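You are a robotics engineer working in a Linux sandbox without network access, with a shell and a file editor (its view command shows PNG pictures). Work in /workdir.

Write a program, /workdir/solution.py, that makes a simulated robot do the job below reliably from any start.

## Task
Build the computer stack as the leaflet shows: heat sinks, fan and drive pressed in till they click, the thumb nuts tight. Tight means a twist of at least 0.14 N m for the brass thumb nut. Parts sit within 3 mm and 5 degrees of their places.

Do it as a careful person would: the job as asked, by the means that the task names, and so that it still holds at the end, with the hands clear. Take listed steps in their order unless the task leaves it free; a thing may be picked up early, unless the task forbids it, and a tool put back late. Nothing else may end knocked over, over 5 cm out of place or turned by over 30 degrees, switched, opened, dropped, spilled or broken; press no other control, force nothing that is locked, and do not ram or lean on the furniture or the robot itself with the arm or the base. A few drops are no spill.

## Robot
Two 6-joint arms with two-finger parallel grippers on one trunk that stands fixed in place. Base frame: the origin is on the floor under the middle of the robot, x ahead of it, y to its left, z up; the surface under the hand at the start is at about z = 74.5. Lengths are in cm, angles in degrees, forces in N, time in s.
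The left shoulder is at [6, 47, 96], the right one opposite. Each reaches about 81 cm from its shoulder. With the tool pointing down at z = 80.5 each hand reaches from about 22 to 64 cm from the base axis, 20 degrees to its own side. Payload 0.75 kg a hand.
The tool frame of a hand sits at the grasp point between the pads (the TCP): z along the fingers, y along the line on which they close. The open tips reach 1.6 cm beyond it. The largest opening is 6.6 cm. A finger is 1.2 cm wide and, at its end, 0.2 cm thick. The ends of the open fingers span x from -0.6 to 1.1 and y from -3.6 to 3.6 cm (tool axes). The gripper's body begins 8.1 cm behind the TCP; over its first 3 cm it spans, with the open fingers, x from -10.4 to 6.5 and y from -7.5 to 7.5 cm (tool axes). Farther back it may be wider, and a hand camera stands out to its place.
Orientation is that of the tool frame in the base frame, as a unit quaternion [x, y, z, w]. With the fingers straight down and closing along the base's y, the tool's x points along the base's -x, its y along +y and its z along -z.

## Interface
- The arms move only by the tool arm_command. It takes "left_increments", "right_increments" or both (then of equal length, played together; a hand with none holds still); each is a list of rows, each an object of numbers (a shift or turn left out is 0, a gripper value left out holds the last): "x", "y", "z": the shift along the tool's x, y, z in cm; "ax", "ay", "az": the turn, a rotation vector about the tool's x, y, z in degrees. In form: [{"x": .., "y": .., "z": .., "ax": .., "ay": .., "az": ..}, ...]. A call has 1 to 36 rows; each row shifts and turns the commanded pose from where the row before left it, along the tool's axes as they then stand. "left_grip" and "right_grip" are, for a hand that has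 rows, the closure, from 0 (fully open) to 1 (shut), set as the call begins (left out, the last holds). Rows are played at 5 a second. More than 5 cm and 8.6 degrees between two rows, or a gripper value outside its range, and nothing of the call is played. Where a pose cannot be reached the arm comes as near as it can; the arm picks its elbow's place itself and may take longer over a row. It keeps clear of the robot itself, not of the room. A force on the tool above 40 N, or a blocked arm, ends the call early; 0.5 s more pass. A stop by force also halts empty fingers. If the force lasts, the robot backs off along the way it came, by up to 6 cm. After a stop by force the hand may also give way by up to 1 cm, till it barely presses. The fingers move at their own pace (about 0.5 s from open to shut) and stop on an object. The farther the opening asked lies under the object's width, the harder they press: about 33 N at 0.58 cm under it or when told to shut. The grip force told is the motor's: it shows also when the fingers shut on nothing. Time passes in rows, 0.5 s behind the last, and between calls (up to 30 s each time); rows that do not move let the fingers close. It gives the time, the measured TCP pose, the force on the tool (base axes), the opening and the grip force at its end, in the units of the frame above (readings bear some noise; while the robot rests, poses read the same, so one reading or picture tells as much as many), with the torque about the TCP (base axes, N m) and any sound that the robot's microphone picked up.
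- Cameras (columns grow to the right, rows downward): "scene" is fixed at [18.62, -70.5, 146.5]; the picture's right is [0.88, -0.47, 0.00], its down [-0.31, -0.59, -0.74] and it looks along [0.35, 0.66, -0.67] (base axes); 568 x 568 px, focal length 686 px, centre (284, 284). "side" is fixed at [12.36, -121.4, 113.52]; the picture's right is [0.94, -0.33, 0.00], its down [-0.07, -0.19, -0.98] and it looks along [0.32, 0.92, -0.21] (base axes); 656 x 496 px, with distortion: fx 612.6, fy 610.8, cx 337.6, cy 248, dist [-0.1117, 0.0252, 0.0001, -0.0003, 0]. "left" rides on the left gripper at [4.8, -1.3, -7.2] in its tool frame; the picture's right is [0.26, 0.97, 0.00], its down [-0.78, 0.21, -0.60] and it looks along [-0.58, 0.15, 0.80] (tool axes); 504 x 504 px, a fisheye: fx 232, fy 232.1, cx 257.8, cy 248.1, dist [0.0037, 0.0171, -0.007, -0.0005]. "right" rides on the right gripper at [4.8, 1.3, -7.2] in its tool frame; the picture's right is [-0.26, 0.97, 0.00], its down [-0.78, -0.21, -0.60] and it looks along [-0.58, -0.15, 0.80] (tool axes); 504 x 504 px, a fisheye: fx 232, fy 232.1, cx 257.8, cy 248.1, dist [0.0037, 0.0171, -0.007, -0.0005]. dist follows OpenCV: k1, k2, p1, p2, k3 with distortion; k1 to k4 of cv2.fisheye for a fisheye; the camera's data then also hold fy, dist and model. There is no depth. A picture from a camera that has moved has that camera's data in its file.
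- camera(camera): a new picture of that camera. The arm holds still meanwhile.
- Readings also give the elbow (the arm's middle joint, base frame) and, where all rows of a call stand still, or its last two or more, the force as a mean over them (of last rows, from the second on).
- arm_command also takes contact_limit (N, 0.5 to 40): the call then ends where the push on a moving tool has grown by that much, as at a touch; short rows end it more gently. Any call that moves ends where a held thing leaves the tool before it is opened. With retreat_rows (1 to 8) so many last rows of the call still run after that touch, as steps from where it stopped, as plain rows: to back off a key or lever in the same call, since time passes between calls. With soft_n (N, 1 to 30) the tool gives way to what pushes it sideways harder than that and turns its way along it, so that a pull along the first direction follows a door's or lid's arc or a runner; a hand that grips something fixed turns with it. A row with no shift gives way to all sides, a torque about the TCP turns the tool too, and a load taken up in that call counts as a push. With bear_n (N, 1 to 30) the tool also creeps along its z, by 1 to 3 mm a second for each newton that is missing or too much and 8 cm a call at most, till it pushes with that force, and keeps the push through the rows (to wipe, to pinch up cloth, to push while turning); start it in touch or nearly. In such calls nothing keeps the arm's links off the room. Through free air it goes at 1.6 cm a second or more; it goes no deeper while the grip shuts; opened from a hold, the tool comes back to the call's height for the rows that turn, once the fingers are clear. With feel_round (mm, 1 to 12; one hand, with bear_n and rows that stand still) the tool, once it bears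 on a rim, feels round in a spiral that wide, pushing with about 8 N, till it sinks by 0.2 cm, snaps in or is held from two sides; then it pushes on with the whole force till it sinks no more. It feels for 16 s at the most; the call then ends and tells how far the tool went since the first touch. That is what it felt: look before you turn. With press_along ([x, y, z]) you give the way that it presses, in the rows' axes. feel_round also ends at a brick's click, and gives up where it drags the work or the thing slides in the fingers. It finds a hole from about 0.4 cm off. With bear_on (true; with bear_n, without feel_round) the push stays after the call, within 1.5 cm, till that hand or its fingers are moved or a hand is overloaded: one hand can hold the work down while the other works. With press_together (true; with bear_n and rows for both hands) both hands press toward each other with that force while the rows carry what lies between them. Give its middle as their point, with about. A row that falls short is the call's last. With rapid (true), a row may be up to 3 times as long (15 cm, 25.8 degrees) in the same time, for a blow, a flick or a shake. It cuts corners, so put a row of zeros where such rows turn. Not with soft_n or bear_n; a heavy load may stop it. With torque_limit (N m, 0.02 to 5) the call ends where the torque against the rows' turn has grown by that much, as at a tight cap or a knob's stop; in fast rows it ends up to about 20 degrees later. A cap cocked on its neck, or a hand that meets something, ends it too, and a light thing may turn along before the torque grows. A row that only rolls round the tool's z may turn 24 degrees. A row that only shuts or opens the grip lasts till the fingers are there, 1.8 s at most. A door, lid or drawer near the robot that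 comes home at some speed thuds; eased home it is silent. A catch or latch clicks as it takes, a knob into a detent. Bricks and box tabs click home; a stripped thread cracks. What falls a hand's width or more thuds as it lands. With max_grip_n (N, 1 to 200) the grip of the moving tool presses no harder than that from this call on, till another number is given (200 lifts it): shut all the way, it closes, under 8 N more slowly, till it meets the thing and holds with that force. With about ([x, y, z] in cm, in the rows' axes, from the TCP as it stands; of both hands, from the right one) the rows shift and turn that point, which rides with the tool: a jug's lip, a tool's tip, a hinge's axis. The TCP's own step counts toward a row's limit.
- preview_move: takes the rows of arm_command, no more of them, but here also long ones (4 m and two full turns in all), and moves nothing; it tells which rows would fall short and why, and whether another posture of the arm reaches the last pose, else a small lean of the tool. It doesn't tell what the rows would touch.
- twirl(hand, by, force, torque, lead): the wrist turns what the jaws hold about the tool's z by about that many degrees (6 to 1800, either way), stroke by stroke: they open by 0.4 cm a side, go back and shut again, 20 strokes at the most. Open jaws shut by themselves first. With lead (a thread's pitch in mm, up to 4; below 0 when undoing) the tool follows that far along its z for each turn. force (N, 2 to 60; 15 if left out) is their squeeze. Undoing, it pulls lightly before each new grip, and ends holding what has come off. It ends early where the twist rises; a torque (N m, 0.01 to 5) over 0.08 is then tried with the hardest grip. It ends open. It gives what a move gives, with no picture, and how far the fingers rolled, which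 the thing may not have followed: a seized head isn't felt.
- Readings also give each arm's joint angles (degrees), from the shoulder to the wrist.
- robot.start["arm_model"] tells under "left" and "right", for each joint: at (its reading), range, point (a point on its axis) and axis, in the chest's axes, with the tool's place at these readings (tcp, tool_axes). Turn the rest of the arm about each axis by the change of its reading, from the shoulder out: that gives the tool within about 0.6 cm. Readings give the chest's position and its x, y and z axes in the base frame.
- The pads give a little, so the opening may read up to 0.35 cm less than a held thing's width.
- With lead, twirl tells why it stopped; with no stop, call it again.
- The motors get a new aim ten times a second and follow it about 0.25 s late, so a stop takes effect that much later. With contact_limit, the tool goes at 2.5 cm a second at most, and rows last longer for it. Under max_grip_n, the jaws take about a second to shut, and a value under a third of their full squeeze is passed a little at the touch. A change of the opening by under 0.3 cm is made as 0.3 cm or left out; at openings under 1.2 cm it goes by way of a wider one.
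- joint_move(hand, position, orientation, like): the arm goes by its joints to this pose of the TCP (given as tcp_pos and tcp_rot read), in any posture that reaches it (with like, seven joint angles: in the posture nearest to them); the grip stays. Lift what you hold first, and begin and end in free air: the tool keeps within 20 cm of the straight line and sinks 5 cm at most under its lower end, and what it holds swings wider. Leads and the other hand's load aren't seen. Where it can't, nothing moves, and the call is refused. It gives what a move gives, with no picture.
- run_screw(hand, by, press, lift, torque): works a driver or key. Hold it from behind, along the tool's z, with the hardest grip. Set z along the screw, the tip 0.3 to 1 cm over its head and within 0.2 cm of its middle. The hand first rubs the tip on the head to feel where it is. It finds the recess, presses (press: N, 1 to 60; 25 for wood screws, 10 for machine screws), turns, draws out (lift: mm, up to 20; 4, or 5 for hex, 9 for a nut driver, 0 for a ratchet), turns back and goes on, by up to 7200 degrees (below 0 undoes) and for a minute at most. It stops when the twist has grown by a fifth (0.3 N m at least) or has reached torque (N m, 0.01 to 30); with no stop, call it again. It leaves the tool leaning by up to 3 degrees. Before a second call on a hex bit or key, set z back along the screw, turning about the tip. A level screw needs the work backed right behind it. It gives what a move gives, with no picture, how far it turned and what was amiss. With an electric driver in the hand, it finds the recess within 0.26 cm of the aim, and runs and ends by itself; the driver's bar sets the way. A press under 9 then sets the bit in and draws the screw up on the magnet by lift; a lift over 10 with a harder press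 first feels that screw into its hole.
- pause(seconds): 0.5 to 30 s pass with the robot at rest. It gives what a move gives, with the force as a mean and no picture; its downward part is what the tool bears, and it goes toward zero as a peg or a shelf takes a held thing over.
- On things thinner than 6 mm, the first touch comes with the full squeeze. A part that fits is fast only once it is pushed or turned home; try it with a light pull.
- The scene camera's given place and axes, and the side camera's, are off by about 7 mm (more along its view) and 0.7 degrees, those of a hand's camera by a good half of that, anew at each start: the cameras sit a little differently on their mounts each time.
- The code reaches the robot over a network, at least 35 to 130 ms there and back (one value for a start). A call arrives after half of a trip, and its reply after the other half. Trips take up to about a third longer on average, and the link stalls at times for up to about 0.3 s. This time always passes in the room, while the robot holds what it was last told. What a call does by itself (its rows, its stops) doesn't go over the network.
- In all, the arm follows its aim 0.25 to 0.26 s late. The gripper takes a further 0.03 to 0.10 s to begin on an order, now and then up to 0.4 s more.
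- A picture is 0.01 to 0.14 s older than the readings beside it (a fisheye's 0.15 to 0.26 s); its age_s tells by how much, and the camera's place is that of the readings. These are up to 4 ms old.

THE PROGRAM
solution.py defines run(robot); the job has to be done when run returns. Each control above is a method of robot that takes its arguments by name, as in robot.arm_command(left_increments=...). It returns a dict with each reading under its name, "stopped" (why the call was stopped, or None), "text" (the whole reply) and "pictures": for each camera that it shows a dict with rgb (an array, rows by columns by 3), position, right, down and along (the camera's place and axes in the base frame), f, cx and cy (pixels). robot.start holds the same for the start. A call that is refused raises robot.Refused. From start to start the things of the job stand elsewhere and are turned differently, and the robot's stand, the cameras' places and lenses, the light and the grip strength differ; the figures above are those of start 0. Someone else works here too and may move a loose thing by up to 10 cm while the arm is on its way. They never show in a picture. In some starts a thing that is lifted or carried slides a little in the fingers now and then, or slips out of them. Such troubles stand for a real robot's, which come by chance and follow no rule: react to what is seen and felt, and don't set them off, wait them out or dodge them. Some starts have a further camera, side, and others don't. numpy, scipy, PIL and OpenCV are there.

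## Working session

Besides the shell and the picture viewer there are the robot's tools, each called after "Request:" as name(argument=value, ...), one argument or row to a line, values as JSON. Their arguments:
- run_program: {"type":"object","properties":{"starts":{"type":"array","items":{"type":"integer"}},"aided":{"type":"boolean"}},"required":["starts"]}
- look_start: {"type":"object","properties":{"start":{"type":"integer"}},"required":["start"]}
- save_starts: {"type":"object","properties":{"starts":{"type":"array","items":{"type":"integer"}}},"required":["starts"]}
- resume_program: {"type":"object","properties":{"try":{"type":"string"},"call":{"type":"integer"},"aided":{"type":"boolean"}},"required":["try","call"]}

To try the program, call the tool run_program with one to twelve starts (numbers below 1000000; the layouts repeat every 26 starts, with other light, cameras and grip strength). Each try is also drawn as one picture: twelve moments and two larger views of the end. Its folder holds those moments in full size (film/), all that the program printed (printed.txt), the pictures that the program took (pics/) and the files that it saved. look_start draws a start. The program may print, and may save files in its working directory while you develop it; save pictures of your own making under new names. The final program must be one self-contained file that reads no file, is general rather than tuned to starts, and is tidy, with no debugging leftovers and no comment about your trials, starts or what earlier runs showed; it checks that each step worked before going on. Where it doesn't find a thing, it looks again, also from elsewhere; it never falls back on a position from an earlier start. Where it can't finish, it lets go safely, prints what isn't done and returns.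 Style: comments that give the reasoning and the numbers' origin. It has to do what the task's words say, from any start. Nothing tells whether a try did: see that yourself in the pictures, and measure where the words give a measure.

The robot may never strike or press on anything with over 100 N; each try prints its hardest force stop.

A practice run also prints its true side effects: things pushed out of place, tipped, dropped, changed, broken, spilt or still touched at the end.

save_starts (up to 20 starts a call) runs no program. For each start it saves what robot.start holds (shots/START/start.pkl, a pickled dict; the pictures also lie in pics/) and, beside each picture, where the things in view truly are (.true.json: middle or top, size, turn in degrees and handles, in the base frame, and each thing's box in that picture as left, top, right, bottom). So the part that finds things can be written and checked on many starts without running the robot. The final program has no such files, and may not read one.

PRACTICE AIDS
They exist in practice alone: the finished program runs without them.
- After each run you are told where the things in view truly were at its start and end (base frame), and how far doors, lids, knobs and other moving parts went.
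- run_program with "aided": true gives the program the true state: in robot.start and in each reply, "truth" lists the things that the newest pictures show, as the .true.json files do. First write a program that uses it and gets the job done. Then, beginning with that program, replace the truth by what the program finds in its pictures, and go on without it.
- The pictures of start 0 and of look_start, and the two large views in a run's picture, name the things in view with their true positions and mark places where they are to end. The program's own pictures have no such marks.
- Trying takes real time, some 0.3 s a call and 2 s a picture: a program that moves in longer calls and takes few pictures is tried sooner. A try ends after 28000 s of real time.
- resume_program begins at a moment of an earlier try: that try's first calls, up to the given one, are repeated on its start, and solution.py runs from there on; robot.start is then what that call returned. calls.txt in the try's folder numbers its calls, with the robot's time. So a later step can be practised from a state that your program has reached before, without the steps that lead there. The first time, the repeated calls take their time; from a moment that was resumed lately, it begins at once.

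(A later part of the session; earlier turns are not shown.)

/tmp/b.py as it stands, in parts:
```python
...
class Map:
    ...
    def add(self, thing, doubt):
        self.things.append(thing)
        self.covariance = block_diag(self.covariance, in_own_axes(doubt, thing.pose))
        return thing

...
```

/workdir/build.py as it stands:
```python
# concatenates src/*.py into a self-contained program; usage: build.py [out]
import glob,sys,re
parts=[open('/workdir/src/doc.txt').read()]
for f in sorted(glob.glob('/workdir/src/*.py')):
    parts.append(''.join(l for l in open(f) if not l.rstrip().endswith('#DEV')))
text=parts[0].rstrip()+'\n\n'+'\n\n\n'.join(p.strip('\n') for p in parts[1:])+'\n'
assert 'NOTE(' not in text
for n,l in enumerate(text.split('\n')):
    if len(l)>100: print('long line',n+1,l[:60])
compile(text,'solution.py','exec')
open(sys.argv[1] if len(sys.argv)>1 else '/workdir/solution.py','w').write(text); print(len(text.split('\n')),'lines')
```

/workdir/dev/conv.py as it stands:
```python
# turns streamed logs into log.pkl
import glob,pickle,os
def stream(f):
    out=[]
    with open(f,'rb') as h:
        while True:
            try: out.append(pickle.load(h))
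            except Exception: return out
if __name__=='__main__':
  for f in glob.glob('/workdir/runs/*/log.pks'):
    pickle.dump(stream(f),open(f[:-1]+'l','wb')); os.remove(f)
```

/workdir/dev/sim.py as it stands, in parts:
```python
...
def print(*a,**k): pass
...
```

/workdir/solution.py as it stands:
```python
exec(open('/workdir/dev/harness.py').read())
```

Request:
run_program(
  starts=[187,188,189,190,191,192,193,194,195,196,197,198],
  aided=true,
)

```text
start 187: the program ran to its end; ended at 1816 s after 1061 calls; force stops 0; side effects: none; picture: runs/050_start187/film.png
truly, at the start (base frame, cm): stack frame middle [57.6, 13.7, 78.2], turned -118.0 degrees; main board middle [32.2, 41.7, 75.4], turned 75.0 degrees; add-on board middle [44.2, 32.3, 76.2], turned -90.0 degrees; vented top panel middle [53.4, 32.3, 75.8], turned -90.0 degrees; long spacer middle [54.2, -1.5, 76.0], turned 85.0 degrees; short spacer middle [58.1, -2.4, 75.6], turned -136.0 degrees; long spacer middle [50.1, -9.7, 76.6], turned -31.0 degrees; short spacer middle [61.7, -0.2, 75.6], turned 48.0 degrees; long spacer middle [51.0, -0.2, 76.0], turned -178.0 degrees; short spacer middle [45.2, 17.0, 75.6], turned 25.0 degrees; long spacer middle [30.7, 14.5, 76.0], turned -41.0 degrees; short spacer middle [41.0, -18.2, 75.6], turned -120.0 degrees; large heat sink middle [38.3, 13.8, 75.3], turned -46.0 degrees; small heat sink middle [33.9, -18.6, 75.2], turned -142.0 degrees; small fan middle [36.4, 20.7, 75.1], turned -70.0 degrees; finned drive middle [46.0, 5.0, 75.1], turned 110.0 degrees
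truly, at the end (base frame, cm): stack frame middle [48.0, 17.5, 78.2], turned -144.0 degrees; main board middle [47.9, 17.5, 77.1], turned -144.0 degrees; add-on board middle [47.9, 17.5, 79.1], turned -144.0 degrees; vented top panel middle [47.9, 17.5, 81.1], turned -144.0 degrees; long spacer middle [44.7, 12.4, 77.1], turned 33.0 degrees; short spacer middle [53.7, 19.0, 79.8], turned -91.0 degrees; long spacer middle [42.1, 16.0, 77.1], turned -114.0 degrees; short spacer middle [44.7, 12.4, 79.8], turned 22.0 degrees; long spacer middle [53.7, 19.0, 77.1], turned -80.0 degrees; short spacer middle [51.2, 22.6, 79.8], turned -172.0 degrees; long spacer middle [51.2, 22.5, 77.1], turned 70.0 degrees; short spacer middle [42.1, 16.0, 79.8], turned 140.0 degrees; large heat sink middle [49.3, 17.3, 77.3], turned 36.0 degrees; small heat sink middle [45.4, 15.5, 77.2], turned -54.0 degrees; small fan middle [49.8, 18.9, 79.4], turned -54.0 degrees; finned drive middle [45.7, 15.9, 79.4], turned 37.0 degrees
fan: the fan slipped out of the fingers
short spacer: the short spacer isn't where it was
calls 1062 sim 1816 real 1999 cpu 211 mem 264

start 188: the program ran to its end; ended at 1726 s after 1040 calls; force stops 0; side effects: none; picture: runs/050_start188/film.png
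truly, at the start (base frame, cm): stack frame middle [52.0, 13.4, 78.2], turned -95.0 degrees; main board middle [33.6, 24.4, 76.2], turned -135.0 degrees; add-on board middle [46.2, 30.3, 76.2], turned -88.0 degrees; vented top panel middle [55.4, 30.6, 75.8], turned -88.0 degrees; long spacer middle [60.1, 21.3, 76.0], turned -40.0 degrees; short spacer middle [59.3, -19.3, 75.6], turned 107.0 degrees; long spacer middle [64.2, 12.0, 76.0], turned -49.0 degrees; short spacer middle [29.0, 7.6, 75.6], turned -126.0 degrees; long spacer middle [58.6, -3.9, 76.0], turned -77.0 degrees; short spacer middle [66.5, -25.9, 75.6], turned 37.0 degrees; long spacer middle [40.2, -3.0, 76.0], turned 36.0 degrees; short spacer middle [46.8, -0.3, 75.6], turned 114.0 degrees; large heat sink middle [30.6, -15.1, 75.3], turned 24.0 degrees; small heat sink middle [41.9, -24.0, 75.2], turned 140.0 degrees; small fan middle [35.4, 40.9, 75.1], turned -112.0 degrees; finned drive middle [40.2, 4.3, 75.1], turned 16.0 degrees
truly, at the end (base frame, cm): stack frame middle [42.1, 15.1, 78.2], turned -78.0 degrees; main board middle [42.1, 15.1, 77.1], turned -78.0 degrees; add-on board middle [42.0, 15.2, 79.1], turned -78.0 degrees; vented top panel middle [42.1, 15.1, 81.1], turned -78.0 degrees; long spacer middle [38.7, 20.1, 77.1], turned -117.0 degrees; short spacer middle [41.1, 9.2, 79.8], turned 75.0 degrees; long spacer middle [43.0, 21.1, 77.1], turned 70.0 degrees; short spacer middle [38.7, 20.2, 79.8], turned 85.0 degrees; long spacer middle [45.4, 10.1, 77.1], turned -94.0 degrees; short spacer middle [45.4, 10.2, 79.8], turned 18.0 degrees; long spacer middle [41.2, 9.2, 77.1], turned -5.0 degrees; short spacer middle [43.0, 21.0, 79.8], turned 32.0 degrees; large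 heat sink middle [42.8, 16.3, 77.3], turned 102.0 degrees; small heat sink middle [43.0, 12.0, 77.2], turned 102.0 degrees; small fan middle [41.5, 17.4, 79.4], turned -168.0 degrees; finned drive middle [42.6, 12.5, 79.4], turned -78.0 degrees
calls 1041 sim 1726 real 1927 cpu 169 mem 262

start 189: the program ran to its end; ended at 1654 s after 988 calls; force stops 0; side effects: none; picture: runs/050_start189/film.png
truly, at the start (base frame, cm): stack frame middle [46.5, 7.8, 78.2], turned -166.0 degrees; main board middle [44.3, 34.1, 76.5], turned -101.0 degrees; add-on board middle [57.3, 36.5, 76.2], turned -79.0 degrees; vented top panel middle [66.3, 38.3, 75.8], turned -79.0 degrees; long spacer middle [39.1, 18.4, 76.0], turned 30.0 degrees; short spacer middle [28.6, 2.3, 75.6], turned -43.0 degrees; long spacer middle [29.7, -2.3, 76.0], turned 18.0 degrees; short spacer middle [37.4, -18.3, 75.6], turned -66.0 degrees; long spacer middle [52.1, -12.8, 76.6], turned 34.0 degrees; short spacer middle [58.9, 7.1, 75.6], turned 161.0 degrees; long spacer middle [38.7, -6.4, 76.0], turned -38.0 degrees; short spacer middle [57.4, 0.7, 75.6], turned -74.0 degrees; large heat sink middle [34.9, 25.0, 75.3], turned 164.0 degrees; small heat sink middle [51.6, 17.4, 75.2], turned 35.0 degrees; small fan middle [32.9, 15.6, 75.1], turned 118.0 degrees; finned drive middle [50.2, 25.6, 75.1], turned 70.0 degrees
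truly, at the end (base frame, cm): stack frame middle [42.1, 12.2, 78.2], turned -178.0 degrees; main board middle [42.1, 12.1, 77.1], turned -178.0 degrees; add-on board middle [42.1, 12.2, 79.1], turned -178.0 degrees; vented top panel middle [42.1, 12.2, 81.1], turned -178.0 degrees; long spacer middle [47.6, 14.6, 77.1], turned 91.0 degrees; short spacer middle [36.5, 14.2, 79.8], turned 93.0 degrees; long spacer middle [36.5, 14.1, 77.1], turned 155.0 degrees; short spacer middle [47.8, 10.2, 79.8], turned -34.0 degrees; long spacer middle [47.8, 10.2, 77.1], turned 66.0 degrees; short spacer middle [47.6, 14.6, 79.8], turned -51.0 degrees; long spacer middle [36.7, 9.8, 77.1], turned -155.0 degrees; short spacer middle [36.6, 9.8, 79.8], turned -155.0 degrees; large heat sink middle [43.1, 11.2, 77.3], turned -178.0 degrees; small heat sink middle [38.9, 11.8, 77.2], turned 92.0 degrees; small fan middle [44.4, 12.3, 79.4], turned -88.0 degrees; finned drive middle [39.4, 12.1, 79.4], turned -178.0 degrees
calls 989 sim 1654 real 1904 cpu 173 mem 258

start 190: the program ran to its end; ended at 1794 s after 1048 calls; force stops 0; side effects: none; picture: runs/050_start190/film.png
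truly, at the start (base frame, cm): stack frame middle [53.2, 4.9, 78.2], turned -80.0 degrees; main board middle [39.3, 7.9, 76.2], turned -86.0 degrees; add-on board middle [45.6, 24.3, 76.2], turned -93.0 degrees; vented top panel middle [54.8, 23.9, 75.8], turned -93.0 degrees; long spacer middle [45.3, 13.2, 76.0], turned -178.0 degrees; short spacer middle [38.3, -24.4, 75.6], turned -91.0 degrees; long spacer middle [55.7, -7.4, 76.0], turned 145.0 degrees; short spacer middle [28.8, 13.3, 75.6], turned -45.0 degrees; long spacer middle [48.9, -19.4, 76.6], turned 91.0 degrees; short spacer middle [57.0, -20.6, 75.6], turned 141.0 degrees; long spacer middle [44.0, 0.8, 76.0], turned 111.0 degrees; short spacer middle [49.1, -10.4, 75.6], turned -10.0 degrees; large heat sink middle [36.3, -0.3, 75.3], turned 116.0 degrees; small heat sink middle [45.1, -5.5, 75.2], turned -77.0 degrees; small fan middle [29.6, -13.7, 75.1], turned 176.0 degrees; finned drive middle [40.4, 13.6, 75.1], turned 65.0 degrees
truly, at the end (base frame, cm): stack frame middle [41.6, 12.6, 78.2], turned -74.0 degrees; main board middle [41.5, 12.6, 77.1], turned -74.0 degrees; add-on board middle [41.5, 12.6, 79.1], turned -74.0 degrees; vented top panel middle [41.5, 12.5, 81.1], turned 106.0 degrees; long spacer middle [37.9, 17.3, 77.1], turned 74.0 degrees; short spacer middle [42.1, 18.5, 79.8], turned -135.0 degrees; long spacer middle [45.2, 7.8, 77.1], turned 166.0 degrees; short spacer middle [37.9, 17.4, 79.8], turned 137.0 degrees; long spacer middle [41.0, 6.6, 77.1], turned 92.0 degrees; short spacer middle [45.2, 7.8, 79.8], turned 173.0 degrees; long spacer middle [42.1, 18.6, 77.1], turned -143.0 degrees; short spacer middle [40.9, 6.6, 79.8], turned -24.0 degrees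; large heat sink middle [42.2, 13.8, 77.3], turned -164.0 degrees; small heat sink middle [42.6, 9.6, 77.2], turned 16.0 degrees; small fan middle [40.9, 14.8, 79.4], turned -74.0 degrees; finned drive middle [42.3, 10.0, 79.4], turned 106.0 degrees
main board: the main board was in the way
calls 1049 sim 1794 real 2008 cpu 213 mem 261

start 191: the program ran to its end; ended at 1772 s after 1024 calls; force stops 0; side effects: none; picture: runs/050_start191/film.png
truly, at the start (base frame, cm): stack frame middle [49.5, 10.0, 78.2], turned -90.0 degrees; main board middle [36.4, 23.4, 75.4], turned -13.0 degrees; add-on board middle [41.3, 36.0, 76.2], turned -92.0 degrees; vented top panel middle [50.5, 35.8, 75.8], turned -92.0 degrees; long spacer middle [29.5, -17.9, 76.0], turned -94.0 degrees; short spacer middle [51.5, -12.6, 76.2], turned -172.0 degrees; long spacer middle [58.3, 20.9, 76.0], turned -126.0 degrees; short spacer middle [38.6, -12.7, 75.6], turned -124.0 degrees; long spacer middle [70.8, -19.7, 76.0], turned 101.0 degrees; short spacer middle [59.9, -7.3, 75.6], turned 168.0 degrees; long spacer middle [28.8, -14.1, 76.0], turned 175.0 degrees; short spacer middle [55.7, -15.0, 75.6], turned -126.0 degrees; large heat sink middle [41.8, 7.8, 75.3], turned 1.0 degrees; small heat sink middle [41.5, -17.6, 75.2], turned -79.0 degrees; small fan middle [58.8, 0.2, 75.1], turned -161.0 degrees; finned drive middle [36.7, 6.4, 75.1], turned -19.0 degrees
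truly, at the end (base frame, cm): stack frame middle [46.0, 19.5, 78.2], turned -121.0 degrees; main board middle [46.0, 19.5, 77.1], turned -121.0 degrees; add-on board middle [46.0, 19.5, 79.1], turned -121.0 degrees; vented top panel middle [45.9, 19.5, 81.1], turned -121.0 degrees; long spacer middle [50.6, 23.2, 77.1], turned -7.0 degrees; short spacer middle [41.2, 15.8, 79.8], turned 137.0 degrees; long spacer middle [46.9, 25.5, 77.1], turned 132.0 degrees; short spacer middle [46.9, 25.4, 79.8], turned 3.0 degrees; long spacer middle [44.9, 13.6, 77.1], turned 84.0 degrees; short spacer middle [45.0, 13.6, 79.8], turned 15.0 degrees; long spacer middle [41.2, 15.8, 77.1], turned 65.0 degrees; short spacer middle [50.7, 23.2, 79.8], turned -39.0 degrees; large heat sink middle [47.3, 19.8, 77.3], turned 59.0 degrees; small heat sink middle [44.5, 16.6, 77.2], turned 60.0 degrees; small fan middle [47.1, 21.5, 79.4], turned 59.0 degrees; finned drive middle [44.6, 17.2, 79.4], turned -121.0 degrees
calls 1025 sim 1772 real 1975 cpu 158 mem 261

start 192: the program ran to its end; ended at 1556 s after 920 calls; force stops 0; side effects: none; picture: runs/050_start192/film.png
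truly, at the start (base frame, cm): stack frame middle [47.1, 28.7, 78.2], turned -91.0 degrees; main board middle [30.2, 37.9, 75.4], turned 162.0 degrees; add-on board middle [38.1, 50.8, 76.2], turned -79.0 degrees; vented top panel middle [47.2, 52.5, 75.8], turned -79.0 degrees; long spacer middle [35.7, 2.8, 76.6], turned 52.0 degrees; short spacer middle [51.6, -8.5, 75.6], turned 142.0 degrees; long spacer middle [58.3, -8.1, 76.0], turned 48.0 degrees; short spacer middle [26.5, 18.4, 75.6], turned -18.0 degrees; long spacer middle [27.0, 1.8, 76.0], turned -85.0 degrees; short spacer middle [30.8, 18.7, 75.6], turned 74.0 degrees; long spacer middle [50.5, 16.4, 76.0], turned -23.0 degrees; short spacer middle [59.1, 4.6, 75.6], turned -146.0 degrees; large heat sink middle [59.1, 24.5, 75.3], turned 32.0 degrees; small heat sink middle [59.0, -2.7, 75.2], turned 150.0 degrees; small fan middle [38.9, 20.1, 75.1], turned -97.0 degrees; finned drive middle [38.2, 31.0, 75.1], turned 8.0 degrees
truly, at the end (base frame, cm): stack frame middle [46.0, 29.5, 78.2], turned -109.0 degrees; main board middle [45.9, 29.5, 77.1], turned -110.0 degrees; add-on board middle [45.9, 29.6, 79.1], turned -110.0 degrees; vented top panel middle [45.9, 29.5, 81.1], turned -110.0 degrees; long spacer middle [45.8, 35.5, 77.1], turned -10.0 degrees; short spacer middle [49.9, 34.1, 79.8], turned -118.0 degrees; long spacer middle [46.2, 23.5, 77.1], turned 44.0 degrees; short spacer middle [45.7, 35.5, 79.8], turned -146.0 degrees; long spacer middle [49.8, 34.1, 77.1], turned 93.0 degrees; short spacer middle [42.0, 25.0, 79.8], turned -126.0 degrees; long spacer middle [42.0, 24.9, 77.1], turned 123.0 degrees; short spacer middle [46.2, 23.5, 79.8], turned 120.0 degrees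; large heat sink middle [47.2, 30.1, 77.3], turned 160.0 degrees; small heat sink middle [45.1, 26.4, 77.2], turned -110.0 degrees; small fan middle [46.7, 31.8, 79.4], turned 160.0 degrees; finned drive middle [45.0, 27.0, 79.4], turned -110.0 degrees
calls 921 sim 1556 real 1811 cpu 145 mem 259

start 193: the program ran to its end; ended at 2171 s after 1218 calls; force stops 0; side effects: none; picture: runs/050_start193/film.png
truly, at the start (base frame, cm): stack frame middle [43.3, 10.3, 78.2], turned -74.0 degrees; main board middle [25.0, 12.1, 76.7], turned -43.0 degrees; add-on board middle [38.0, 28.8, 76.2], turned -89.0 degrees; vented top panel middle [47.2, 29.0, 75.8], turned -89.0 degrees; long spacer middle [59.0, -3.6, 76.0], turned -115.0 degrees; short spacer middle [28.5, -1.1, 75.6], turned -167.0 degrees; long spacer middle [55.5, -2.0, 76.0], turned -134.0 degrees; short spacer middle [56.8, 6.4, 75.6], turned 0.0 degrees; long spacer middle [63.4, -8.9, 76.0], turned 20.0 degrees; short spacer middle [25.8, -19.1, 75.6], turned -150.0 degrees; long spacer middle [36.9, -22.9, 76.0], turned 73.0 degrees; short spacer middle [41.3, -3.4, 75.6], turned -99.0 degrees; large heat sink middle [30.4, -8.7, 75.3], turned 165.0 degrees; small heat sink middle [57.4, -25.3, 75.2], turned 75.0 degrees; small fan middle [26.8, 13.7, 75.1], turned -116.0 degrees; finned drive middle [58.2, 18.2, 75.1], turned 56.0 degrees
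truly, at the end (base frame, cm): stack frame middle [39.0, 13.5, 78.2], turned -106.0 degrees; main board middle [38.9, 13.5, 77.1], turned -106.0 degrees; add-on board middle [38.9, 13.6, 79.1], turned -106.0 degrees; vented top panel middle [38.9, 13.5, 81.1], turned -106.0 degrees; long spacer middle [39.5, 7.5, 77.1], turned -161.0 degrees; short spacer middle [38.3, 19.5, 79.8], turned 45.0 degrees; long spacer middle [35.3, 8.7, 77.1], turned -179.0 degrees; short spacer middle [39.5, 7.5, 79.8], turned -62.0 degrees; long spacer middle [42.5, 18.3, 77.1], turned 110.0 degrees; short spacer middle [35.3, 8.7, 79.8], turned 148.0 degrees; long spacer middle [38.4, 19.5, 77.1], turned -94.0 degrees; short spacer middle [42.5, 18.3, 79.8], turned -9.0 degrees; large heat sink middle [40.2, 14.2, 77.3], turned 164.0 degrees; small heat sink middle [38.3, 10.3, 77.2], turned -106.0 degrees; small fan middle [39.5, 15.8, 79.4], turned -16.0 degrees; finned drive middle [38.2, 11.0, 79.4], turned 74.0 degrees
thumb nut: the thumb nut has slid in the fingers
calls 1219 sim 2171 real 2310 cpu 269 mem 310

start 194: the program ran to its end; ended at 1981 s after 1182 calls; force stops 0; side effects: none; picture: runs/050_start194/film.png
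truly, at the start (base frame, cm): stack frame middle [44.7, 6.2, 78.2], turned -179.0 degrees; main board middle [32.4, 22.3, 75.4], turned 69.0 degrees; add-on board middle [52.2, 36.8, 76.2], turned -86.0 degrees; vented top panel middle [61.4, 37.5, 75.8], turned -86.0 degrees; long spacer middle [27.1, -12.4, 76.0], turned -17.0 degrees; short spacer middle [35.0, -13.3, 75.6], turned -39.0 degrees; long spacer middle [29.5, 1.3, 76.0], turned 147.0 degrees; short spacer middle [35.1, -16.8, 75.6], turned 67.0 degrees; long spacer middle [32.2, 5.5, 76.0], turned -133.0 degrees; short spacer middle [52.7, 16.6, 75.6], turned -141.0 degrees; long spacer middle [58.4, 6.7, 76.0], turned -112.0 degrees; short spacer middle [55.2, 11.2, 75.6], turned -18.0 degrees; large heat sink middle [61.9, 12.9, 75.3], turned -18.0 degrees; small heat sink middle [46.7, 17.8, 75.2], turned -37.0 degrees; small fan middle [44.6, 23.5, 75.1], turned -8.0 degrees; finned drive middle [41.4, 15.7, 75.1], turned 17.0 degrees
truly, at the end (base frame, cm): stack frame middle [40.0, 14.2, 78.2], turned 118.0 degrees; main board middle [39.9, 14.2, 77.1], turned 118.0 degrees; add-on board middle [40.0, 14.2, 79.1], turned 118.0 degrees; vented top panel middle [40.0, 14.2, 81.1], turned 118.0 degrees; long spacer middle [40.7, 8.2, 77.1], turned -32.0 degrees; short spacer middle [39.3, 20.2, 79.8], turned 79.0 degrees; long spacer middle [39.3, 20.2, 77.1], turned -141.0 degrees; short spacer middle [40.6, 8.2, 79.8], turned 60.0 degrees; long spacer middle [44.6, 10.3, 77.1], turned 133.0 degrees; short spacer middle [44.5, 10.2, 79.8], turned 5.0 degrees; long spacer middle [35.4, 18.1, 77.1], turned 60.0 degrees; short spacer middle [35.4, 18.1, 79.8], turned 148.0 degrees; large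 heat sink middle [39.5, 12.8, 77.3], turned -62.0 degrees; small heat sink middle [38.2, 16.9, 77.2], turned -152.0 degrees; small fan middle [41.1, 12.2, 79.4], turned 118.0 degrees; finned drive middle [38.8, 16.6, 79.4], turned 118.0 degrees
large heat sink: the fingers missed the large heat sink
thumb nut: the thumb nut isn't in its place
calls 1183 sim 1980 real 2266 cpu 203 mem 330

start 195: the program ran to its end; ended at 1832 s after 1106 calls; force stops 0; side effects: none; picture: runs/050_start195/film.png
truly, at the start (base frame, cm): stack frame middle [50.1, 7.3, 78.2], turned 82.0 degrees; main board middle [33.5, 17.7, 75.4], turned -91.0 degrees; add-on board middle [41.6, 30.5, 76.2], turned -99.0 degrees; vented top panel middle [50.7, 29.0, 75.8], turned -99.0 degrees; long spacer middle [49.6, -15.6, 76.6], turned 110.0 degrees; short spacer middle [66.5, -10.9, 75.6], turned -65.0 degrees; long spacer middle [29.2, -22.2, 76.0], turned 30.0 degrees; short spacer middle [42.7, -9.3, 75.6], turned 112.0 degrees; long spacer middle [40.6, -13.2, 76.0], turned -73.0 degrees; short spacer middle [34.6, -19.5, 75.6], turned 115.0 degrees; long spacer middle [58.5, 3.3, 76.0], turned -133.0 degrees; short spacer middle [37.0, -24.7, 75.6], turned 178.0 degrees; large heat sink middle [62.3, -9.1, 75.3], turned -7.0 degrees; small heat sink middle [57.6, -4.5, 75.2], turned 132.0 degrees; small fan middle [64.8, 7.5, 75.1], turned -74.0 degrees; finned drive middle [43.2, 19.0, 75.1], turned 88.0 degrees
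truly, at the end (base frame, cm): stack frame middle [42.8, 13.4, 78.2], turned 44.0 degrees; main board middle [42.9, 13.4, 77.1], turned 44.0 degrees; add-on board middle [42.9, 13.5, 79.1], turned 45.0 degrees; vented top panel middle [42.9, 13.5, 81.1], turned -136.0 degrees; long spacer middle [37.4, 11.0, 77.1], turned 27.0 degrees; short spacer middle [45.3, 18.9, 79.8], turned -28.0 degrees; long spacer middle [48.4, 15.7, 77.1], turned 119.0 degrees; short spacer middle [48.4, 15.7, 79.8], turned 175.0 degrees; long spacer middle [40.3, 7.9, 77.1], turned -117.0 degrees; short spacer middle [40.5, 8.0, 79.8], turned 72.0 degrees; long spacer middle [45.3, 18.9, 77.1], turned -12.0 degrees; short spacer middle [37.4, 11.1, 79.8], turned 104.0 degrees; large heat sink middle [41.4, 13.4, 77.3], turned -136.0 degrees; small heat sink middle [45.0, 15.8, 77.2], turned 44.0 degrees; small fan middle [41.3, 11.8, 79.4], turned -45.0 degrees; finned drive middle [44.8, 15.4, 79.4], turned -135.0 degrees
large heat sink: the large heat sink isn't where it was
calls 1107 sim 1832 real 2029 cpu 186 mem 262

start 196: the program ran to its end; ended at 1694 s after 981 calls; force stops 0; side effects: none; picture: runs/050_start196/film.png
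truly, at the start (base frame, cm): stack frame middle [36.7, 8.0, 78.2], turned 105.0 degrees; main board middle [28.2, 28.1, 76.8], turned 0.0 degrees; add-on board middle [39.9, 31.1, 76.2], turned -89.0 degrees; vented top panel middle [49.1, 31.2, 75.8], turned -89.0 degrees; long spacer middle [53.9, -0.1, 76.0], turned -70.0 degrees; short spacer middle [37.4, -3.0, 75.6], turned 22.0 degrees; long spacer middle [27.5, 8.1, 76.0], turned 164.0 degrees; short spacer middle [61.7, -22.3, 75.6], turned -85.0 degrees; long spacer middle [49.3, -0.3, 76.0], turned 105.0 degrees; short spacer middle [37.4, -10.1, 75.6], turned 119.0 degrees; long spacer middle [38.8, -29.0, 76.0], turned -36.0 degrees; short spacer middle [44.8, -16.5, 76.2], turned 132.0 degrees; large heat sink middle [32.3, -18.5, 75.3], turned 138.0 degrees; small heat sink middle [25.6, -27.4, 75.2], turned 108.0 degrees; small fan middle [53.3, 5.4, 75.1], turned -170.0 degrees; finned drive middle [52.5, 17.0, 75.1], turned 20.0 degrees
truly, at the end (base frame, cm): stack frame middle [36.2, 9.7, 78.2], turned 60.0 degrees; main board middle [36.2, 9.7, 77.1], turned 59.0 degrees; add-on board middle [36.1, 9.8, 79.1], turned 60.0 degrees; vented top panel middle [36.1, 9.8, 81.1], turned -121.0 degrees; long spacer middle [37.2, 15.7, 77.1], turned 75.0 degrees; short spacer middle [35.2, 3.8, 79.8], turned -44.0 degrees; long spacer middle [35.2, 3.8, 77.1], turned 72.0 degrees; short spacer middle [37.1, 15.7, 79.8], turned 50.0 degrees; long spacer middle [31.4, 6.0, 77.1], turned 76.0 degrees; short spacer middle [31.4, 6.1, 79.8], turned 60.0 degrees; long spacer middle [40.9, 13.5, 77.1], turned 79.0 degrees; short spacer middle [40.9, 13.4, 79.8], turned -136.0 degrees; large heat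 sink middle [34.8, 9.4, 77.3], turned -31.0 degrees; small heat sink middle [37.6, 12.5, 77.2], turned 59.0 degrees; small fan middle [35.0, 7.8, 79.4], turned 150.0 degrees; finned drive middle [37.5, 12.1, 79.4], turned -120.0 degrees
thumb nut: the frame isn't where it was
calls 982 sim 1694 real 1882 cpu 179 mem 260

start 197: the program ran to its end; ended at 1604 s after 963 calls; force stops 0; side effects: none; picture: runs/050_start197/film.png
truly, at the start (base frame, cm): stack frame middle [50.8, 26.3, 78.2], turned 103.0 degrees; main board middle [39.4, 29.8, 75.4], turned 94.0 degrees; add-on board middle [52.6, 43.9, 76.2], turned -80.0 degrees; vented top panel middle [61.6, 45.5, 75.8], turned -80.0 degrees; long spacer middle [38.5, -9.7, 76.0], turned 46.0 degrees; short spacer middle [59.8, 7.1, 75.6], turned -91.0 degrees; long spacer middle [42.5, -8.6, 76.0], turned -86.0 degrees; short spacer middle [44.9, 10.8, 75.6], turned 26.0 degrees; long spacer middle [28.4, -13.0, 76.0], turned 34.0 degrees; short spacer middle [41.4, -15.2, 75.6], turned 108.0 degrees; long spacer middle [50.0, 2.0, 76.6], turned 58.0 degrees; short spacer middle [28.9, -1.5, 75.6], turned -173.0 degrees; large heat sink middle [53.5, 11.4, 75.3], turned -40.0 degrees; small heat sink middle [42.4, 3.5, 75.2], turned 40.0 degrees; small fan middle [36.9, 6.6, 75.1], turned 135.0 degrees; finned drive middle [30.1, 26.6, 75.1], turned -74.0 degrees
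truly, at the end (base frame, cm): stack frame middle [52.1, 25.2, 78.2], turned 60.0 degrees; main board middle [52.1, 25.2, 77.1], turned 60.0 degrees; add-on board middle [52.2, 25.2, 79.1], turned 60.0 degrees; vented top panel middle [52.1, 25.1, 81.1], turned -120.0 degrees; long spacer middle [47.5, 21.4, 77.1], turned -30.0 degrees; short spacer middle [53.1, 31.1, 79.8], turned 53.0 degrees; long spacer middle [56.8, 28.9, 77.1], turned 4.0 degrees; short spacer middle [56.9, 28.9, 79.8], turned 115.0 degrees; long spacer middle [51.2, 19.2, 77.1], turned -24.0 degrees; short spacer middle [47.5, 21.5, 79.8], turned 63.0 degrees; long spacer middle [53.0, 31.1, 77.1], turned -166.0 degrees; short spacer middle [51.2, 19.2, 79.8], turned 38.0 degrees; large heat sink middle [50.7, 24.8, 77.3], turned 150.0 degrees; small heat sink middle [53.5, 28.0, 77.2], turned 60.0 degrees; small fan middle [51.0, 23.2, 79.4], turned 150.0 degrees; finned drive middle [53.5, 27.5, 79.4], turned 60.0 degrees
thumb nut: the frame isn't where it was
calls 964 sim 1604 real 1864 cpu 186 mem 285

start 198: the program ran to its end; ended at 1822 s after 1058 calls; force stops 0; side effects: none; picture: runs/050_start198/film.png
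truly, at the start (base frame, cm): stack frame middle [57.1, 7.4, 78.2], turned -64.0 degrees; main board middle [40.3, 17.4, 75.4], turned -146.0 degrees; add-on board middle [45.8, 32.3, 76.2], turned -83.0 degrees; vented top panel middle [54.9, 33.4, 75.8], turned -83.0 degrees; long spacer middle [48.4, -3.8, 76.0], turned 60.0 degrees; short spacer middle [34.4, -7.3, 75.6], turned -136.0 degrees; long spacer middle [40.7, -28.2, 76.0], turned 154.0 degrees; short spacer middle [39.2, 3.0, 75.6], turned 131.0 degrees; long spacer middle [59.6, -28.0, 76.0], turned 61.0 degrees; short spacer middle [63.2, -23.1, 75.6], turned -172.0 degrees; long spacer middle [57.8, -18.0, 76.0], turned 7.0 degrees; short spacer middle [60.5, -14.0, 75.6], turned 32.0 degrees; large heat sink middle [42.4, -22.6, 75.3], turned -156.0 degrees; small heat sink middle [30.6, 0.9, 75.2], turned -43.0 degrees; small fan middle [28.9, 16.3, 75.1], turned -163.0 degrees; finned drive middle [36.8, 22.6, 75.1], turned -117.0 degrees
truly, at the end (base frame, cm): stack frame middle [41.4, 15.5, 78.2], turned -54.0 degrees; main board middle [41.4, 15.5, 77.1], turned -54.0 degrees; add-on board middle [41.3, 15.4, 79.1], turned -54.0 degrees; vented top panel middle [41.4, 15.4, 81.1], turned 126.0 degrees; long spacer middle [46.4, 12.3, 77.1], turned 96.0 degrees; short spacer middle [42.9, 9.6, 79.8], turned -144.0 degrees; long spacer middle [36.3, 18.7, 77.1], turned 38.0 degrees; short spacer middle [36.3, 18.7, 79.8], turned -27.0 degrees; long spacer middle [42.9, 9.7, 77.1], turned 83.0 degrees; short spacer middle [46.4, 12.3, 79.8], turned -164.0 degrees; long spacer middle [39.8, 21.3, 77.1], turned -154.0 degrees; short spacer middle [39.8, 21.3, 79.8], turned -143.0 degrees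; large heat sink middle [41.6, 16.9, 77.3], turned -54.0 degrees; small heat sink middle [43.5, 13.0, 77.2], turned -144.0 degrees; small fan middle [40.0, 17.3, 79.4], turned 126.0 degrees; finned drive middle [42.9, 13.3, 79.4], turned 126.0 degrees
short spacer: the short spacer isn't where it was
thumb nut: the thumb nut slipped out of the fingers
calls 1059 sim 1822 real 2029 cpu 202 mem 261
```

```bash
cd /workdir; (python dev/conv.py >/dev/null 2>&1 &) ; for s in 194 196 197 198; do echo == $s; awk '/ step 15/{f=1} f' runs/050_start$s/notes.txt | grep "step\|trouble\|wrench\|nudged\|False" | cut -c1-140 | head -36; done
```

```text
== 194
534 t868 step 15
575 t933 nudged frame sup 0.68 exp 640 sur 6 [-0.56 -0.78  0.01][ 0.5  0.1 -6.8]
582 t955 trouble the thumb nut isn't in its place
688 t1155 gap wrench [0.09 0.28] [47.98 12.67 83.35] 1.76
698 t1165 gap wrench [0.08 0.26] [48.06 12.59 83.35] 1.76
704 t1170 step 16
797 t1352 gap wrench [0.18 0.15 0.17 0.1 ] [39.33 20.65 83.38] 1.78
807 t1362 gap wrench [0.15 0.18 0.22 0.05] [39.24 20.49 83.43] 1.78
818 t1373 gap wrench [0.04 0.12 0.14 0.07] [39.29 20.68 83.41] 1.78
827 t1382 gap wrench [0.08 0.11 0.24 0.08] [39.27 20.63 83.43] 1.79
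836 t1390 gap wrench [0.18 0.17 0.16 0.17] [39.43 20.46 83.5 ] 1.79
848 t1402 gap wrench [0.11 0.09 0.24 0.18] [39.43 20.82 83.39] 1.79
857 t1411 gap wrench [0.11 0.09 0.19 0.12] [39.62 20.67 83.46] 1.79
863 t1416 step 17
961 t1599 gap wrench [0.13 0.09 0.15 0.12] [43.93  9.05 83.49] 1.79
970 t1608 gap wrench [0.12 0.02 0.21 0.2 ] [43.38  8.77 83.42] 1.79
980 t1618 gap wrench [0.15 0.04 0.23 0.15] [43.02  8.76 83.45] 1.78
991 t1629 gap wrench [0.25 0.06 0.11 0.25] [42.62  8.43 83.61] 1.78
1003 t1641 gap wrench [0.19 0.12 0.1  0.23] [42.36  8.31 83.64] 1.76
1009 t1645 nudged frame sup 0.64 exp 562 sur 9 [ 0.51  1.92 -0.01][ -0.2   0.  -11.7]
1009 t1645 step 18
1145 t1937 gap wrench [0.17 0.06 0.19 0.17] [35.33 18.49 83.43] 1.78
1157 t1949 gap wrench [0.2  0.15 0.03 0.17] [35.55 18.67 83.51] 1.76
1167 t1959 gap wrench [0.21 0.12 0.06 0.18] [35.53 18.85 83.44] 1.76
1174 t1966 gap wrench [0.26] [35.34 18.65 83.5 ] 1.76
1180 t1971 step 19
== 196
562 t972 step 15
634 t1110 gap wrench [0.09 0.23 0.25 0.27] [40.59  3.07 83.48] 1.76
642 t1118 gap wrench [0.23 0.3 ] [39.88  2.7  83.48] 1.76
648 t1123 step 16
723 t1257 gap wrench [0.2  0.14 0.13 0.2 ] [39.83 14.49 83.77] 1.76
731 t1265 gap wrench [0.27] [39.91 14.38 83.45] 1.76
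739 t1273 gap wrench [0.22 0.22 0.23 0.14] [40.14 14.52 83.55] 1.74
745 t1278 track frame sup 0.09 exp 427 sur 6 False
747 t1289 trouble the frame isn't where it was
757 t1306 gap wrench [0.21 0.34] [39.99 14.16 83.43] 1.76
765 t1314 gap wrench [0.2  0.31] [40.01 14.19 83.47] 1.76
771 t1320 step 17
861 t1492 gap wrench [0.21 0.28] [32.17  5.79 83.39] 1.78
869 t1500 gap wrench [0.27] [32.03  6.02 83.44] 1.76
875 t1505 step 18
965 t1672 gap wrench [0.19 0.15 0.3 ] [37.68 16.08 83.52] 1.77
973 t1680 gap wrench [0.16 0.15 0.26] [37.67 15.72 83.48] 1.76
979 t1685 step 19
== 197
522 t820 step 15
602 t964 gap wrench [0.17 0.3 ] [54.01 20.79 83.49] 1.75
612 t973 gap wrench [0.02 0.21 0.3 ] [53.59 20.65 83.43] 1.77
618 t978 step 16
692 t1110 gap wrench [0.15 0.22 0.27] [52.5  32.11 83.58] 1.75
698 t1116 gap wrench [0.33] [52.77 31.75 83.47] 1.77
704 t1122 step 17
778 t1262 gap wrench [0.14 0.11 0.24 0.34] [48.12 20.63 83.5 ] 1.77
789 t1272 gap wrench [0.18 0.24 0.17 0.27] [48.06 21.15 83.56] 1.77
795 t1277 track frame sup 0.13 exp 407 sur 10 False
797 t1285 track frame sup 0.11 exp 394 sur 3 False
797 t1285 trouble the frame isn't where it was
799 t1289 track frame sup 0.11 exp 590 sur 11 False
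801 t1297 track frame sup 0.14 exp 570 sur 8 False
804 t1310 track frame sup 0.10 exp 716 sur 8 False
828 t1350 track frame sup 0.21 exp 545 sur 7 False
828 t1350 track frame sup 0.22 exp 202 sur 3 False
828 t1350 track frame sup 0.21 exp 537 sur 12 False
828 t1350 track frame sup 0.15 exp 629 sur 14 False
828 t1350 track frame sup 0.16 exp 594 sur 11 False
840 t1397 gap wrench [0.37] [47.68 21.34 83.41] 1.77
845 t1402 gap wrench [0.27] [47.67 21.36 83.43] 1.77
851 t1406 step 18
944 t1580 gap wrench [0.16 0.21 0.33] [53.12 31.48 83.52] 1.77
955 t1590 gap wrench [0.25 0.16 0.28] [53.36 31.28 83.53] 1.77
961 t1595 step 19
== 198
617 t1083 step 15
704 t1251 gap wrench [0.09 0.25 0.32] [36.44 15.44 83.4 ] 1.75
710 t1257 gap wrench [0.28] [36.66 15.89 83.39] 1.78
716 t1262 step 16
797 t1410 gap wrench [0.12 0.31] [43.6   7.39 83.35] 1.75
807 t1420 gap wrench [0.12 0.29] [43.38  7.25 83.43] 1.75
813 t1425 step 17
884 t1554 gap wrench [0.19 0.31] [39.85 19.7  83.47] 1.75
894 t1564 gap wrench [0.2  0.29] [39.84 19.46 83.55] 1.75
900 t1569 step 18
1006 t1760 gap wrench [0.17 0.24 0.33] [46.21 10.45 83.38] 1.75
1018 t1772 gap wrench [0.11 0.   0.23 0.04] [46.14  9.86 84.01] 1.72
1031 t1786 trouble the thumb nut slipped out of the fingers
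1032 t1786 nudged frame sup 0.60 exp 551 sur 9 [-1.98  0.92 -0.04][-0.1  0.2  8.7]
1041 t1798 gap wrench [0.16 0.28] [46.45 13.52 83.45] 1.75
1050 t1807 gap wrench [0.1  0.2  0.22 0.26] [46.25 12.87 83.51] 1.78
1056 t1812 step 19
```

```bash
cd /workdir && python build.py /tmp/b.py && sed -n 1,60p /tmp/b.py && grep -n -i "NOTE\|#DEV\|truth\|trial\|earlier\|start [0-9]\|open(\|pickle\|debug" /tmp/b.py | head; python - <<'EOF'
import ast,re,collections
src=open('/tmp/b.py').read(); t=ast.parse(src)
words=collections.Counter(re.findall(r'[A-Za-z_]\w*',src))
defs=set()
for n in ast.walk(t):
    if isinstance(n,(ast.FunctionDef,ast.ClassDef)): defs.add(n.name)
    if isinstance(n,ast.Name) and isinstance(n.ctx,ast.Store): defs.add(n.id)
    if isinstance(n,ast.Attribute) and isinstance(n.ctx,ast.Store): defs.add(n.attr)
    if isinstance(n,(ast.Import,ast.ImportFrom)): defs|={a.asname or a.name for a in n.names}
print('once:',[d for d in defs if words[d]<2])
# unused locals / args per function
for f in ast.walk(t):
    if isinstance(f,ast.FunctionDef):
        st={n.id for n in ast.walk(f) if isinstance(n,ast.Name) and isinstance(n.ctx,ast.Store)}|{a.arg for a in f.args.args}
        ld={n.id for n in ast.walk(f) if isinstance(n,ast.Name) and isinstance(n.ctx,ast.Load)}
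        u=st-ld-{'_','self'}
        if u: print(f.name,u)
EOF
```

```text
3023 lines
"""Builds the computer stack as the leaflet shows it.

The hand cameras map the table. Edge models of the parts, fitted to the pictures,
give the parts' poses and at the same time the errors of the arms. The left arm
pulls the frame within its reach and builds; parts that lie too far off are first
set down nearer. Each part is measured in the fingers before it goes in.
"""

from itertools import product

import cv2
import numpy as np
from scipy import ndimage
from scipy.linalg import block_diag
from scipy.spatial.transform import Rotation

# ---------------------------------------------------------------------------
# Poses: 4 x 4 matrices, lengths in cm
# ---------------------------------------------------------------------------

DEG = np.pi / 180
UP = np.array([0.0, 0.0, 1.0])
AXES = np.vstack([np.eye(3), -np.eye(3)])


def turn(vector):
    """The rotation matrix of a rotation vector in radians."""
    return cv2.Rodrigues(np.asarray(vector, float))[0]


def turn_vector(rotation):
    return Rotation.from_matrix(rotation).as_rotvec()


def about_z(degrees):
    return turn([0, 0, degrees * DEG])


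def pose(rotation=np.eye(3), place=(0, 0, 0)):
    matrix = np.eye(4)
    matrix[:3, :3] = rotation
    matrix[:3, 3] = place
    return matrix


def shift(x=0.0, y=0.0, z=0.0):
    return pose(place=(x, y, z))


def inverse(matrix):
    return pose(matrix[:3, :3].T, -matrix[:3, :3].T @ matrix[:3, 3])


def squared_up(matrix):
    """The same pose with the rounding errors taken out of its rotation."""
    return pose(Rotation.from_matrix(matrix[:3, :3]).as_matrix(), matrix[:3, 3])


def apply(matrix, points):
    return np.asarray(points, float) @ matrix[:3, :3].T + matrix[:3, 3]
once: []
settle {'tries'}
```

```bash
cd /workdir && grep -v "#DEV" src/d_arm.py
```

```text
# ---------------------------------------------------------------------------
# The arms
# ---------------------------------------------------------------------------

TABLE = 74.5
DOWN = np.diag([-1.0, 1.0, -1.0])
REAL_JOINTS = [0, 1, 3, 4, 5, 6]   # the readings list a third joint that is fixed
HAND_LENGTH = 20.0                 # from the wrist's centre to the TCP
ARM_LENGTH = 59.3                  # to the wrist's centre, with the elbow still bent by 24 degrees

# Measured on the arm: how far each joint trails its command while it moves, how far
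# gravity bends it per cm of lever, and how stiff it is (N cm per radian).
TRAIL = np.array([0.12, 0.78, 0.45, 0.15, 0.23, 0.2]) * DEG
SAG = np.array([0, 0.022, 0.014, 0, 0, 0]) * DEG
STIFFNESS = np.array([117, 630, 540, 30, 100, 30]) / DEG


def tool_rotation(yaw, lean=0.0, side=0.0):
    """Fingers down and turned by yaw. lean swings their tips away from the camera's side."""
    return about_z(yaw) @ turn((0, -lean * DEG, 0)) @ turn((side * DEG, 0, 0)) @ DOWN


def at_height(where, z):
    return shift(z=z - where[2, 3]) @ where


class Trouble(Exception):
    """A step didn't work out, and may be tried again."""


class Link:
    """The connection to the robot. It keeps the newest readings and counts the snaps heard."""

    def __init__(self, robot):
        self.robot, self.start, self.readings = robot, robot.start, robot.start
        self.snaps = 0

    def call(self, name, **arguments):
        try:
            self.readings = getattr(self.robot, name)(**arguments)
        except self.robot.Refused as refusal:
            raise Trouble(f"the robot refused: {refusal}") from refusal
        self.snaps += any(sound in self.readings.get("heard", "") for sound in ("snap", "click"))
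        return self.readings

    def shot(self, camera):
        return self.robot.camera(camera=camera)["pictures"][camera]


class Arm:
    """One arm, steered in true poses.

    The true joint angles differ from their readings by constant offsets, which
    the map estimates from the pictures, along with the camera's mount.
    """

    def __init__(self, link, hand):
        self.link, self.hand = link, hand
        model, chest = link.start["arm_model"][hand], link.start["chest position"]
        self.home = np.array(model["at"])[REAL_JOINTS] * DEG
        self.limits = np.array(model["range"])[REAL_JOINTS] * DEG
        self.points = np.array(model["point"])[REAL_JOINTS] + chest
        self.axes = unit(np.array(model["axis"])[REAL_JOINTS])
        self.home_tool = squared_up(pose(np.array(model["tool_axes"]).T,
                                         np.add(model["tcp"], chest)))
        self.shoulder = self.points[1]
        self.offsets = np.zeros(6)
        self.mount = inverse(self.read_pose()) @ Picture(link.start["pictures"][hand]).told
        self.command = self.read_pose()
        self.bias = np.zeros(6)
        self.load = None   # the thing in the fingers, with its pose in the tool's axes
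        self.tint = None   # the table's colour as this arm's camera shows it

    def reading(self, name):
        return self.link.readings[f"{self.hand}_{name}"]

    def read_pose(self):
        return pose(Rotation.from_quat(self.reading("tcp_rot")).as_matrix(),
                    self.reading("tcp_pos"))

    def forward(self, joints):
        """The tool's pose at these joint angles, and its 6 x 6 Jacobian."""
        moved, axes, points = np.eye(4), [], []
        for axis, point, angle in zip(self.axes, self.points, joints - self.home):
            axes.append(moved[:3, :3] @ axis)
            points.append(moved[:3, :3] @ point + moved[:3, 3])
            rotation = turn(axis * angle)
            moved = moved @ pose(rotation, point - rotation @ point)
        tool = moved @ self.home_tool
        return tool, np.c_[np.cross(axes, tool[:3, 3] - points), axes].T

    def solve(self, target, joints):
        """The joint angles nearest to the given ones that reach the target."""
        scale = np.repeat([1.0, HAND_LENGTH], 3)
        for _ in range(40):
            tool, jacobian = self.forward(joints)
            miss = scale * np.r_[target[:3, 3] - tool[:3, 3],
                                 turn_vector(target[:3, :3] @ tool[:3, :3].T)]
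            if length(miss) < 1e-3:
                break
            jacobian = jacobian * scale[:, None]
            step = np.linalg.solve(jacobian.T @ jacobian + 0.05 * np.eye(6), jacobian.T @ miss)
            joints = joints + step * min(1, 0.35 / np.abs(step).max())
            joints[2] = max(joints[2], 8 * DEG)
        return joints

    def posture(self, target):
        """The joint angles for a target, with the elbow up and the roll within its range."""
        toward = heading(target[:3, 3] - self.shoulder)
        joints = np.array([toward * self.axes[0, 2], 45, 55, 0, 70, 0]) * DEG
        tool, jacobian = self.forward(joints)
        aligned = swing(target[:3, 2], tool[:3, 2]) @ target[:3, :3]
        joints[5] = turn_vector(aligned @ tool[:3, :3].T) @ jacobian[3:, 5]
        joints = self.solve(target, joints)
        joints[5] = wrap(joints[5], 2 * np.pi)
        return joints

    def wrist(self, target):
        """The wrist's centre, from the shoulder, with the tool at the target."""
        return target[:3, 3] - HAND_LENGTH * target[:3, 2] - self.shoulder

    def reaches(self, target):
        return 24 < length(self.wrist(target)) < ARM_LENGTH

    def within_reach(self, target):
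        """The target, drawn toward the shoulder at its own height if it is too far."""
        wrist = self.wrist(target)
        room = np.sqrt((ARM_LENGTH + 0.4) ** 2 - wrist[2] ** 2)
        return shift(*wrist[:2] * min(0, room / length(wrist[:2]) - 1)) @ target

    def strain(self, target):
        """A cost for the posture. A straight wrist would make the forearm spin."""
        joints = self.posture(target)
        margins = np.minimum(joints - self.limits[:, 0], self.limits[:, 1] - joints) / DEG
        # The shoulder needs nearly all of its range for the farthest parts.
        if margins[1] < 0.5 or margins[5] < 10 or joints[4] < 12 * DEG or abs(joints[3]) > 95 * DEG:
            return np.inf
        return (abs(joints[3]) + 0.3 * abs(joints[5] - self.joints[5])) / 2 + (
            max(4 - margins[1], 0) + max(25 - joints[4] / DEG, 0) / 4)

    @property
    def joints(self):
        """The true joint angles. The pose's reading refines theirs, which are rounded."""
        joints = np.array(self.reading("joint angles"))[REAL_JOINTS] * DEG
        tool, jacobian = self.forward(joints)
        miss, slopes = self.read_pose()[:3, 3] - tool[:3, 3], jacobian[:3]
        fine = slopes.T @ np.linalg.solve(slopes @ slopes.T + 100 * np.eye(3), miss)
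        return joints + fine + self.offsets

    @property
    def tool(self):
        return self.forward(self.joints)[0]

    @property
    def opening(self):
        return self.reading("grip_width")

    def _aim(self, joints, direction, push):
        """The pose to command so that joints moving in this direction arrive and push."""
        jacobian = self.forward(joints)[1]
        lead = TRAIL * direction + SAG * jacobian[2] + self.bias
        return self.forward(joints - self.offsets + lead + push @ jacobian[:3] / STIFFNESS)[0]

    def _rows(self, aims):
        """Rows within the robot's limits (5 cm, 8.6 degrees) that pass through the aims."""
        rows = []
        for aim in aims:
            way = aim[:3, 3] - self.command[:3, 3]
            spin = turn_vector(self.command[:3, :3].T @ aim[:3, :3])
            count = int(max(length(way) / 4.9, length(spin) / (8.4 * DEG))) + 1
            for k in range(count):
                step = (self.command[:3, :3] @ turn(spin * k / count)).T @ way
                values = np.r_[step, spin / DEG] / count
                rows.append(dict(zip(("x", "y", "z", "ax", "ay", "az"), map(float, values))))
            self.command = aim
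        return rows

    def _play(self, rows, opening=None, **settings):
        if opening is not None:
            settings[f"{self.hand}_grip"] = float(np.clip(1 - opening / FULL_OPENING, 0, 1))
        for first in range(0, len(rows), 36):
            part = {f"{self.hand}_increments": rows[first:first + 36]}
            if self.link.call("arm_command", **part, **settings)["stopped"]:
                self.guess_command()
                return False
        return True

    def path(self, joints, target, step):
        """Joint angles along a straight line, at most step cm apart and ever closer at its end."""
        place, last = self.forward(joints)[0][:3, 3], self.posture(target)
        spin = np.abs(last - joints)[[0, 3, 5]].sum()
        count = int(1.5 * max(length(target[:3, 3] - place) / step, spin / (8 * DEG))) + 1
        for share in 1 - (1 - np.arange(1, count + 1) / count) ** 1.5:
            between = joints + share * (last - joints)
            passing = pose(self.forward(between)[0][:3, :3],
                           place + share * (target[:3, 3] - place))
            yield share, self.solve(self.within_reach(passing), between)

    def move(self, *targets, step=4.0, opening=None, push=0.0, learn=0.3):
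        """Goes straight from target to target, and at the last pushes down with push N.

        Returns whether the robot played it all. What the joints miss at the end
        goes into the bias with the share learn, which must be 0 in touch.
        """
        joints, aims = self.joints, []
        for target in targets:
            first = joints
            path = list(self.path(first, self.within_reach(target), step))
            for (share, following), (before, _) in zip(path, [(0, None)] + path):
                direction = np.tanh((following - joints) / (share - before) / (0.2 * DEG))
                joints = following
                force = push * share * (target is targets[-1])
                aims.append(self._aim(joints, direction, -UP * force))
        done = self._play(self._rows(aims) + [{"x": 0.0}], opening)
        if done and learn and length((self.forward(joints)[0] - self.tool)[:3, 3]) > 1.3:
            # Friction leaves 0.7 cm at the most, so the robot has cut the way short.
            self.guess_command()
            done = False
        if done:
            self.bias += learn * np.clip(joints - self.joints, -DEG, DEG)
        return done

    def grip(self, opening):
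        # A jolt at the first touch may stop the call, and that halts the fingers as well.
        for _ in range(3):
            if self._play([{"x": 0.0}], opening):
                return

    def roll(self, degrees, step, opening=None, feed=0.0, pivot=0.0, **settings):
        """Turns about the tool's axis, or about one pivot cm along its x from it.

        Without a pivot only the last joint moves. Returns whether it got there.
        """
        count = int(np.ceil(abs(degrees) / step)) or 1
        self.command = self.command @ pose(about_z(degrees), (pivot, 0, feed)) @ shift(-pivot)
        rows = [{"az": float(degrees / count), "z": feed / count}] * count
        if pivot:
            settings["about"] = [pivot, 0.0, 0.0]
        # The fingers get 0.6 s to open first.
        return self._play([{"x": 0.0}] * 3 * (opening is not None) + rows, opening, **settings)

    def guess_command(self):
        """Takes the commanded pose for the one that would hold the arm where it is."""
        self.command = self._aim(self.joints, 0, np.zeros(3))

    def synchronise(self):
        """Makes the commanded pose known again. To be used in free air."""
        self.bias = np.zeros(6)
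        self.guess_command()
        self.link.call("joint_move", hand=self.hand,
                       position=[float(value) for value in self.command[:3, 3]],
                       orientation=[float(value) for value in
                                    Rotation.from_matrix(self.command[:3, :3]).as_quat()])
```

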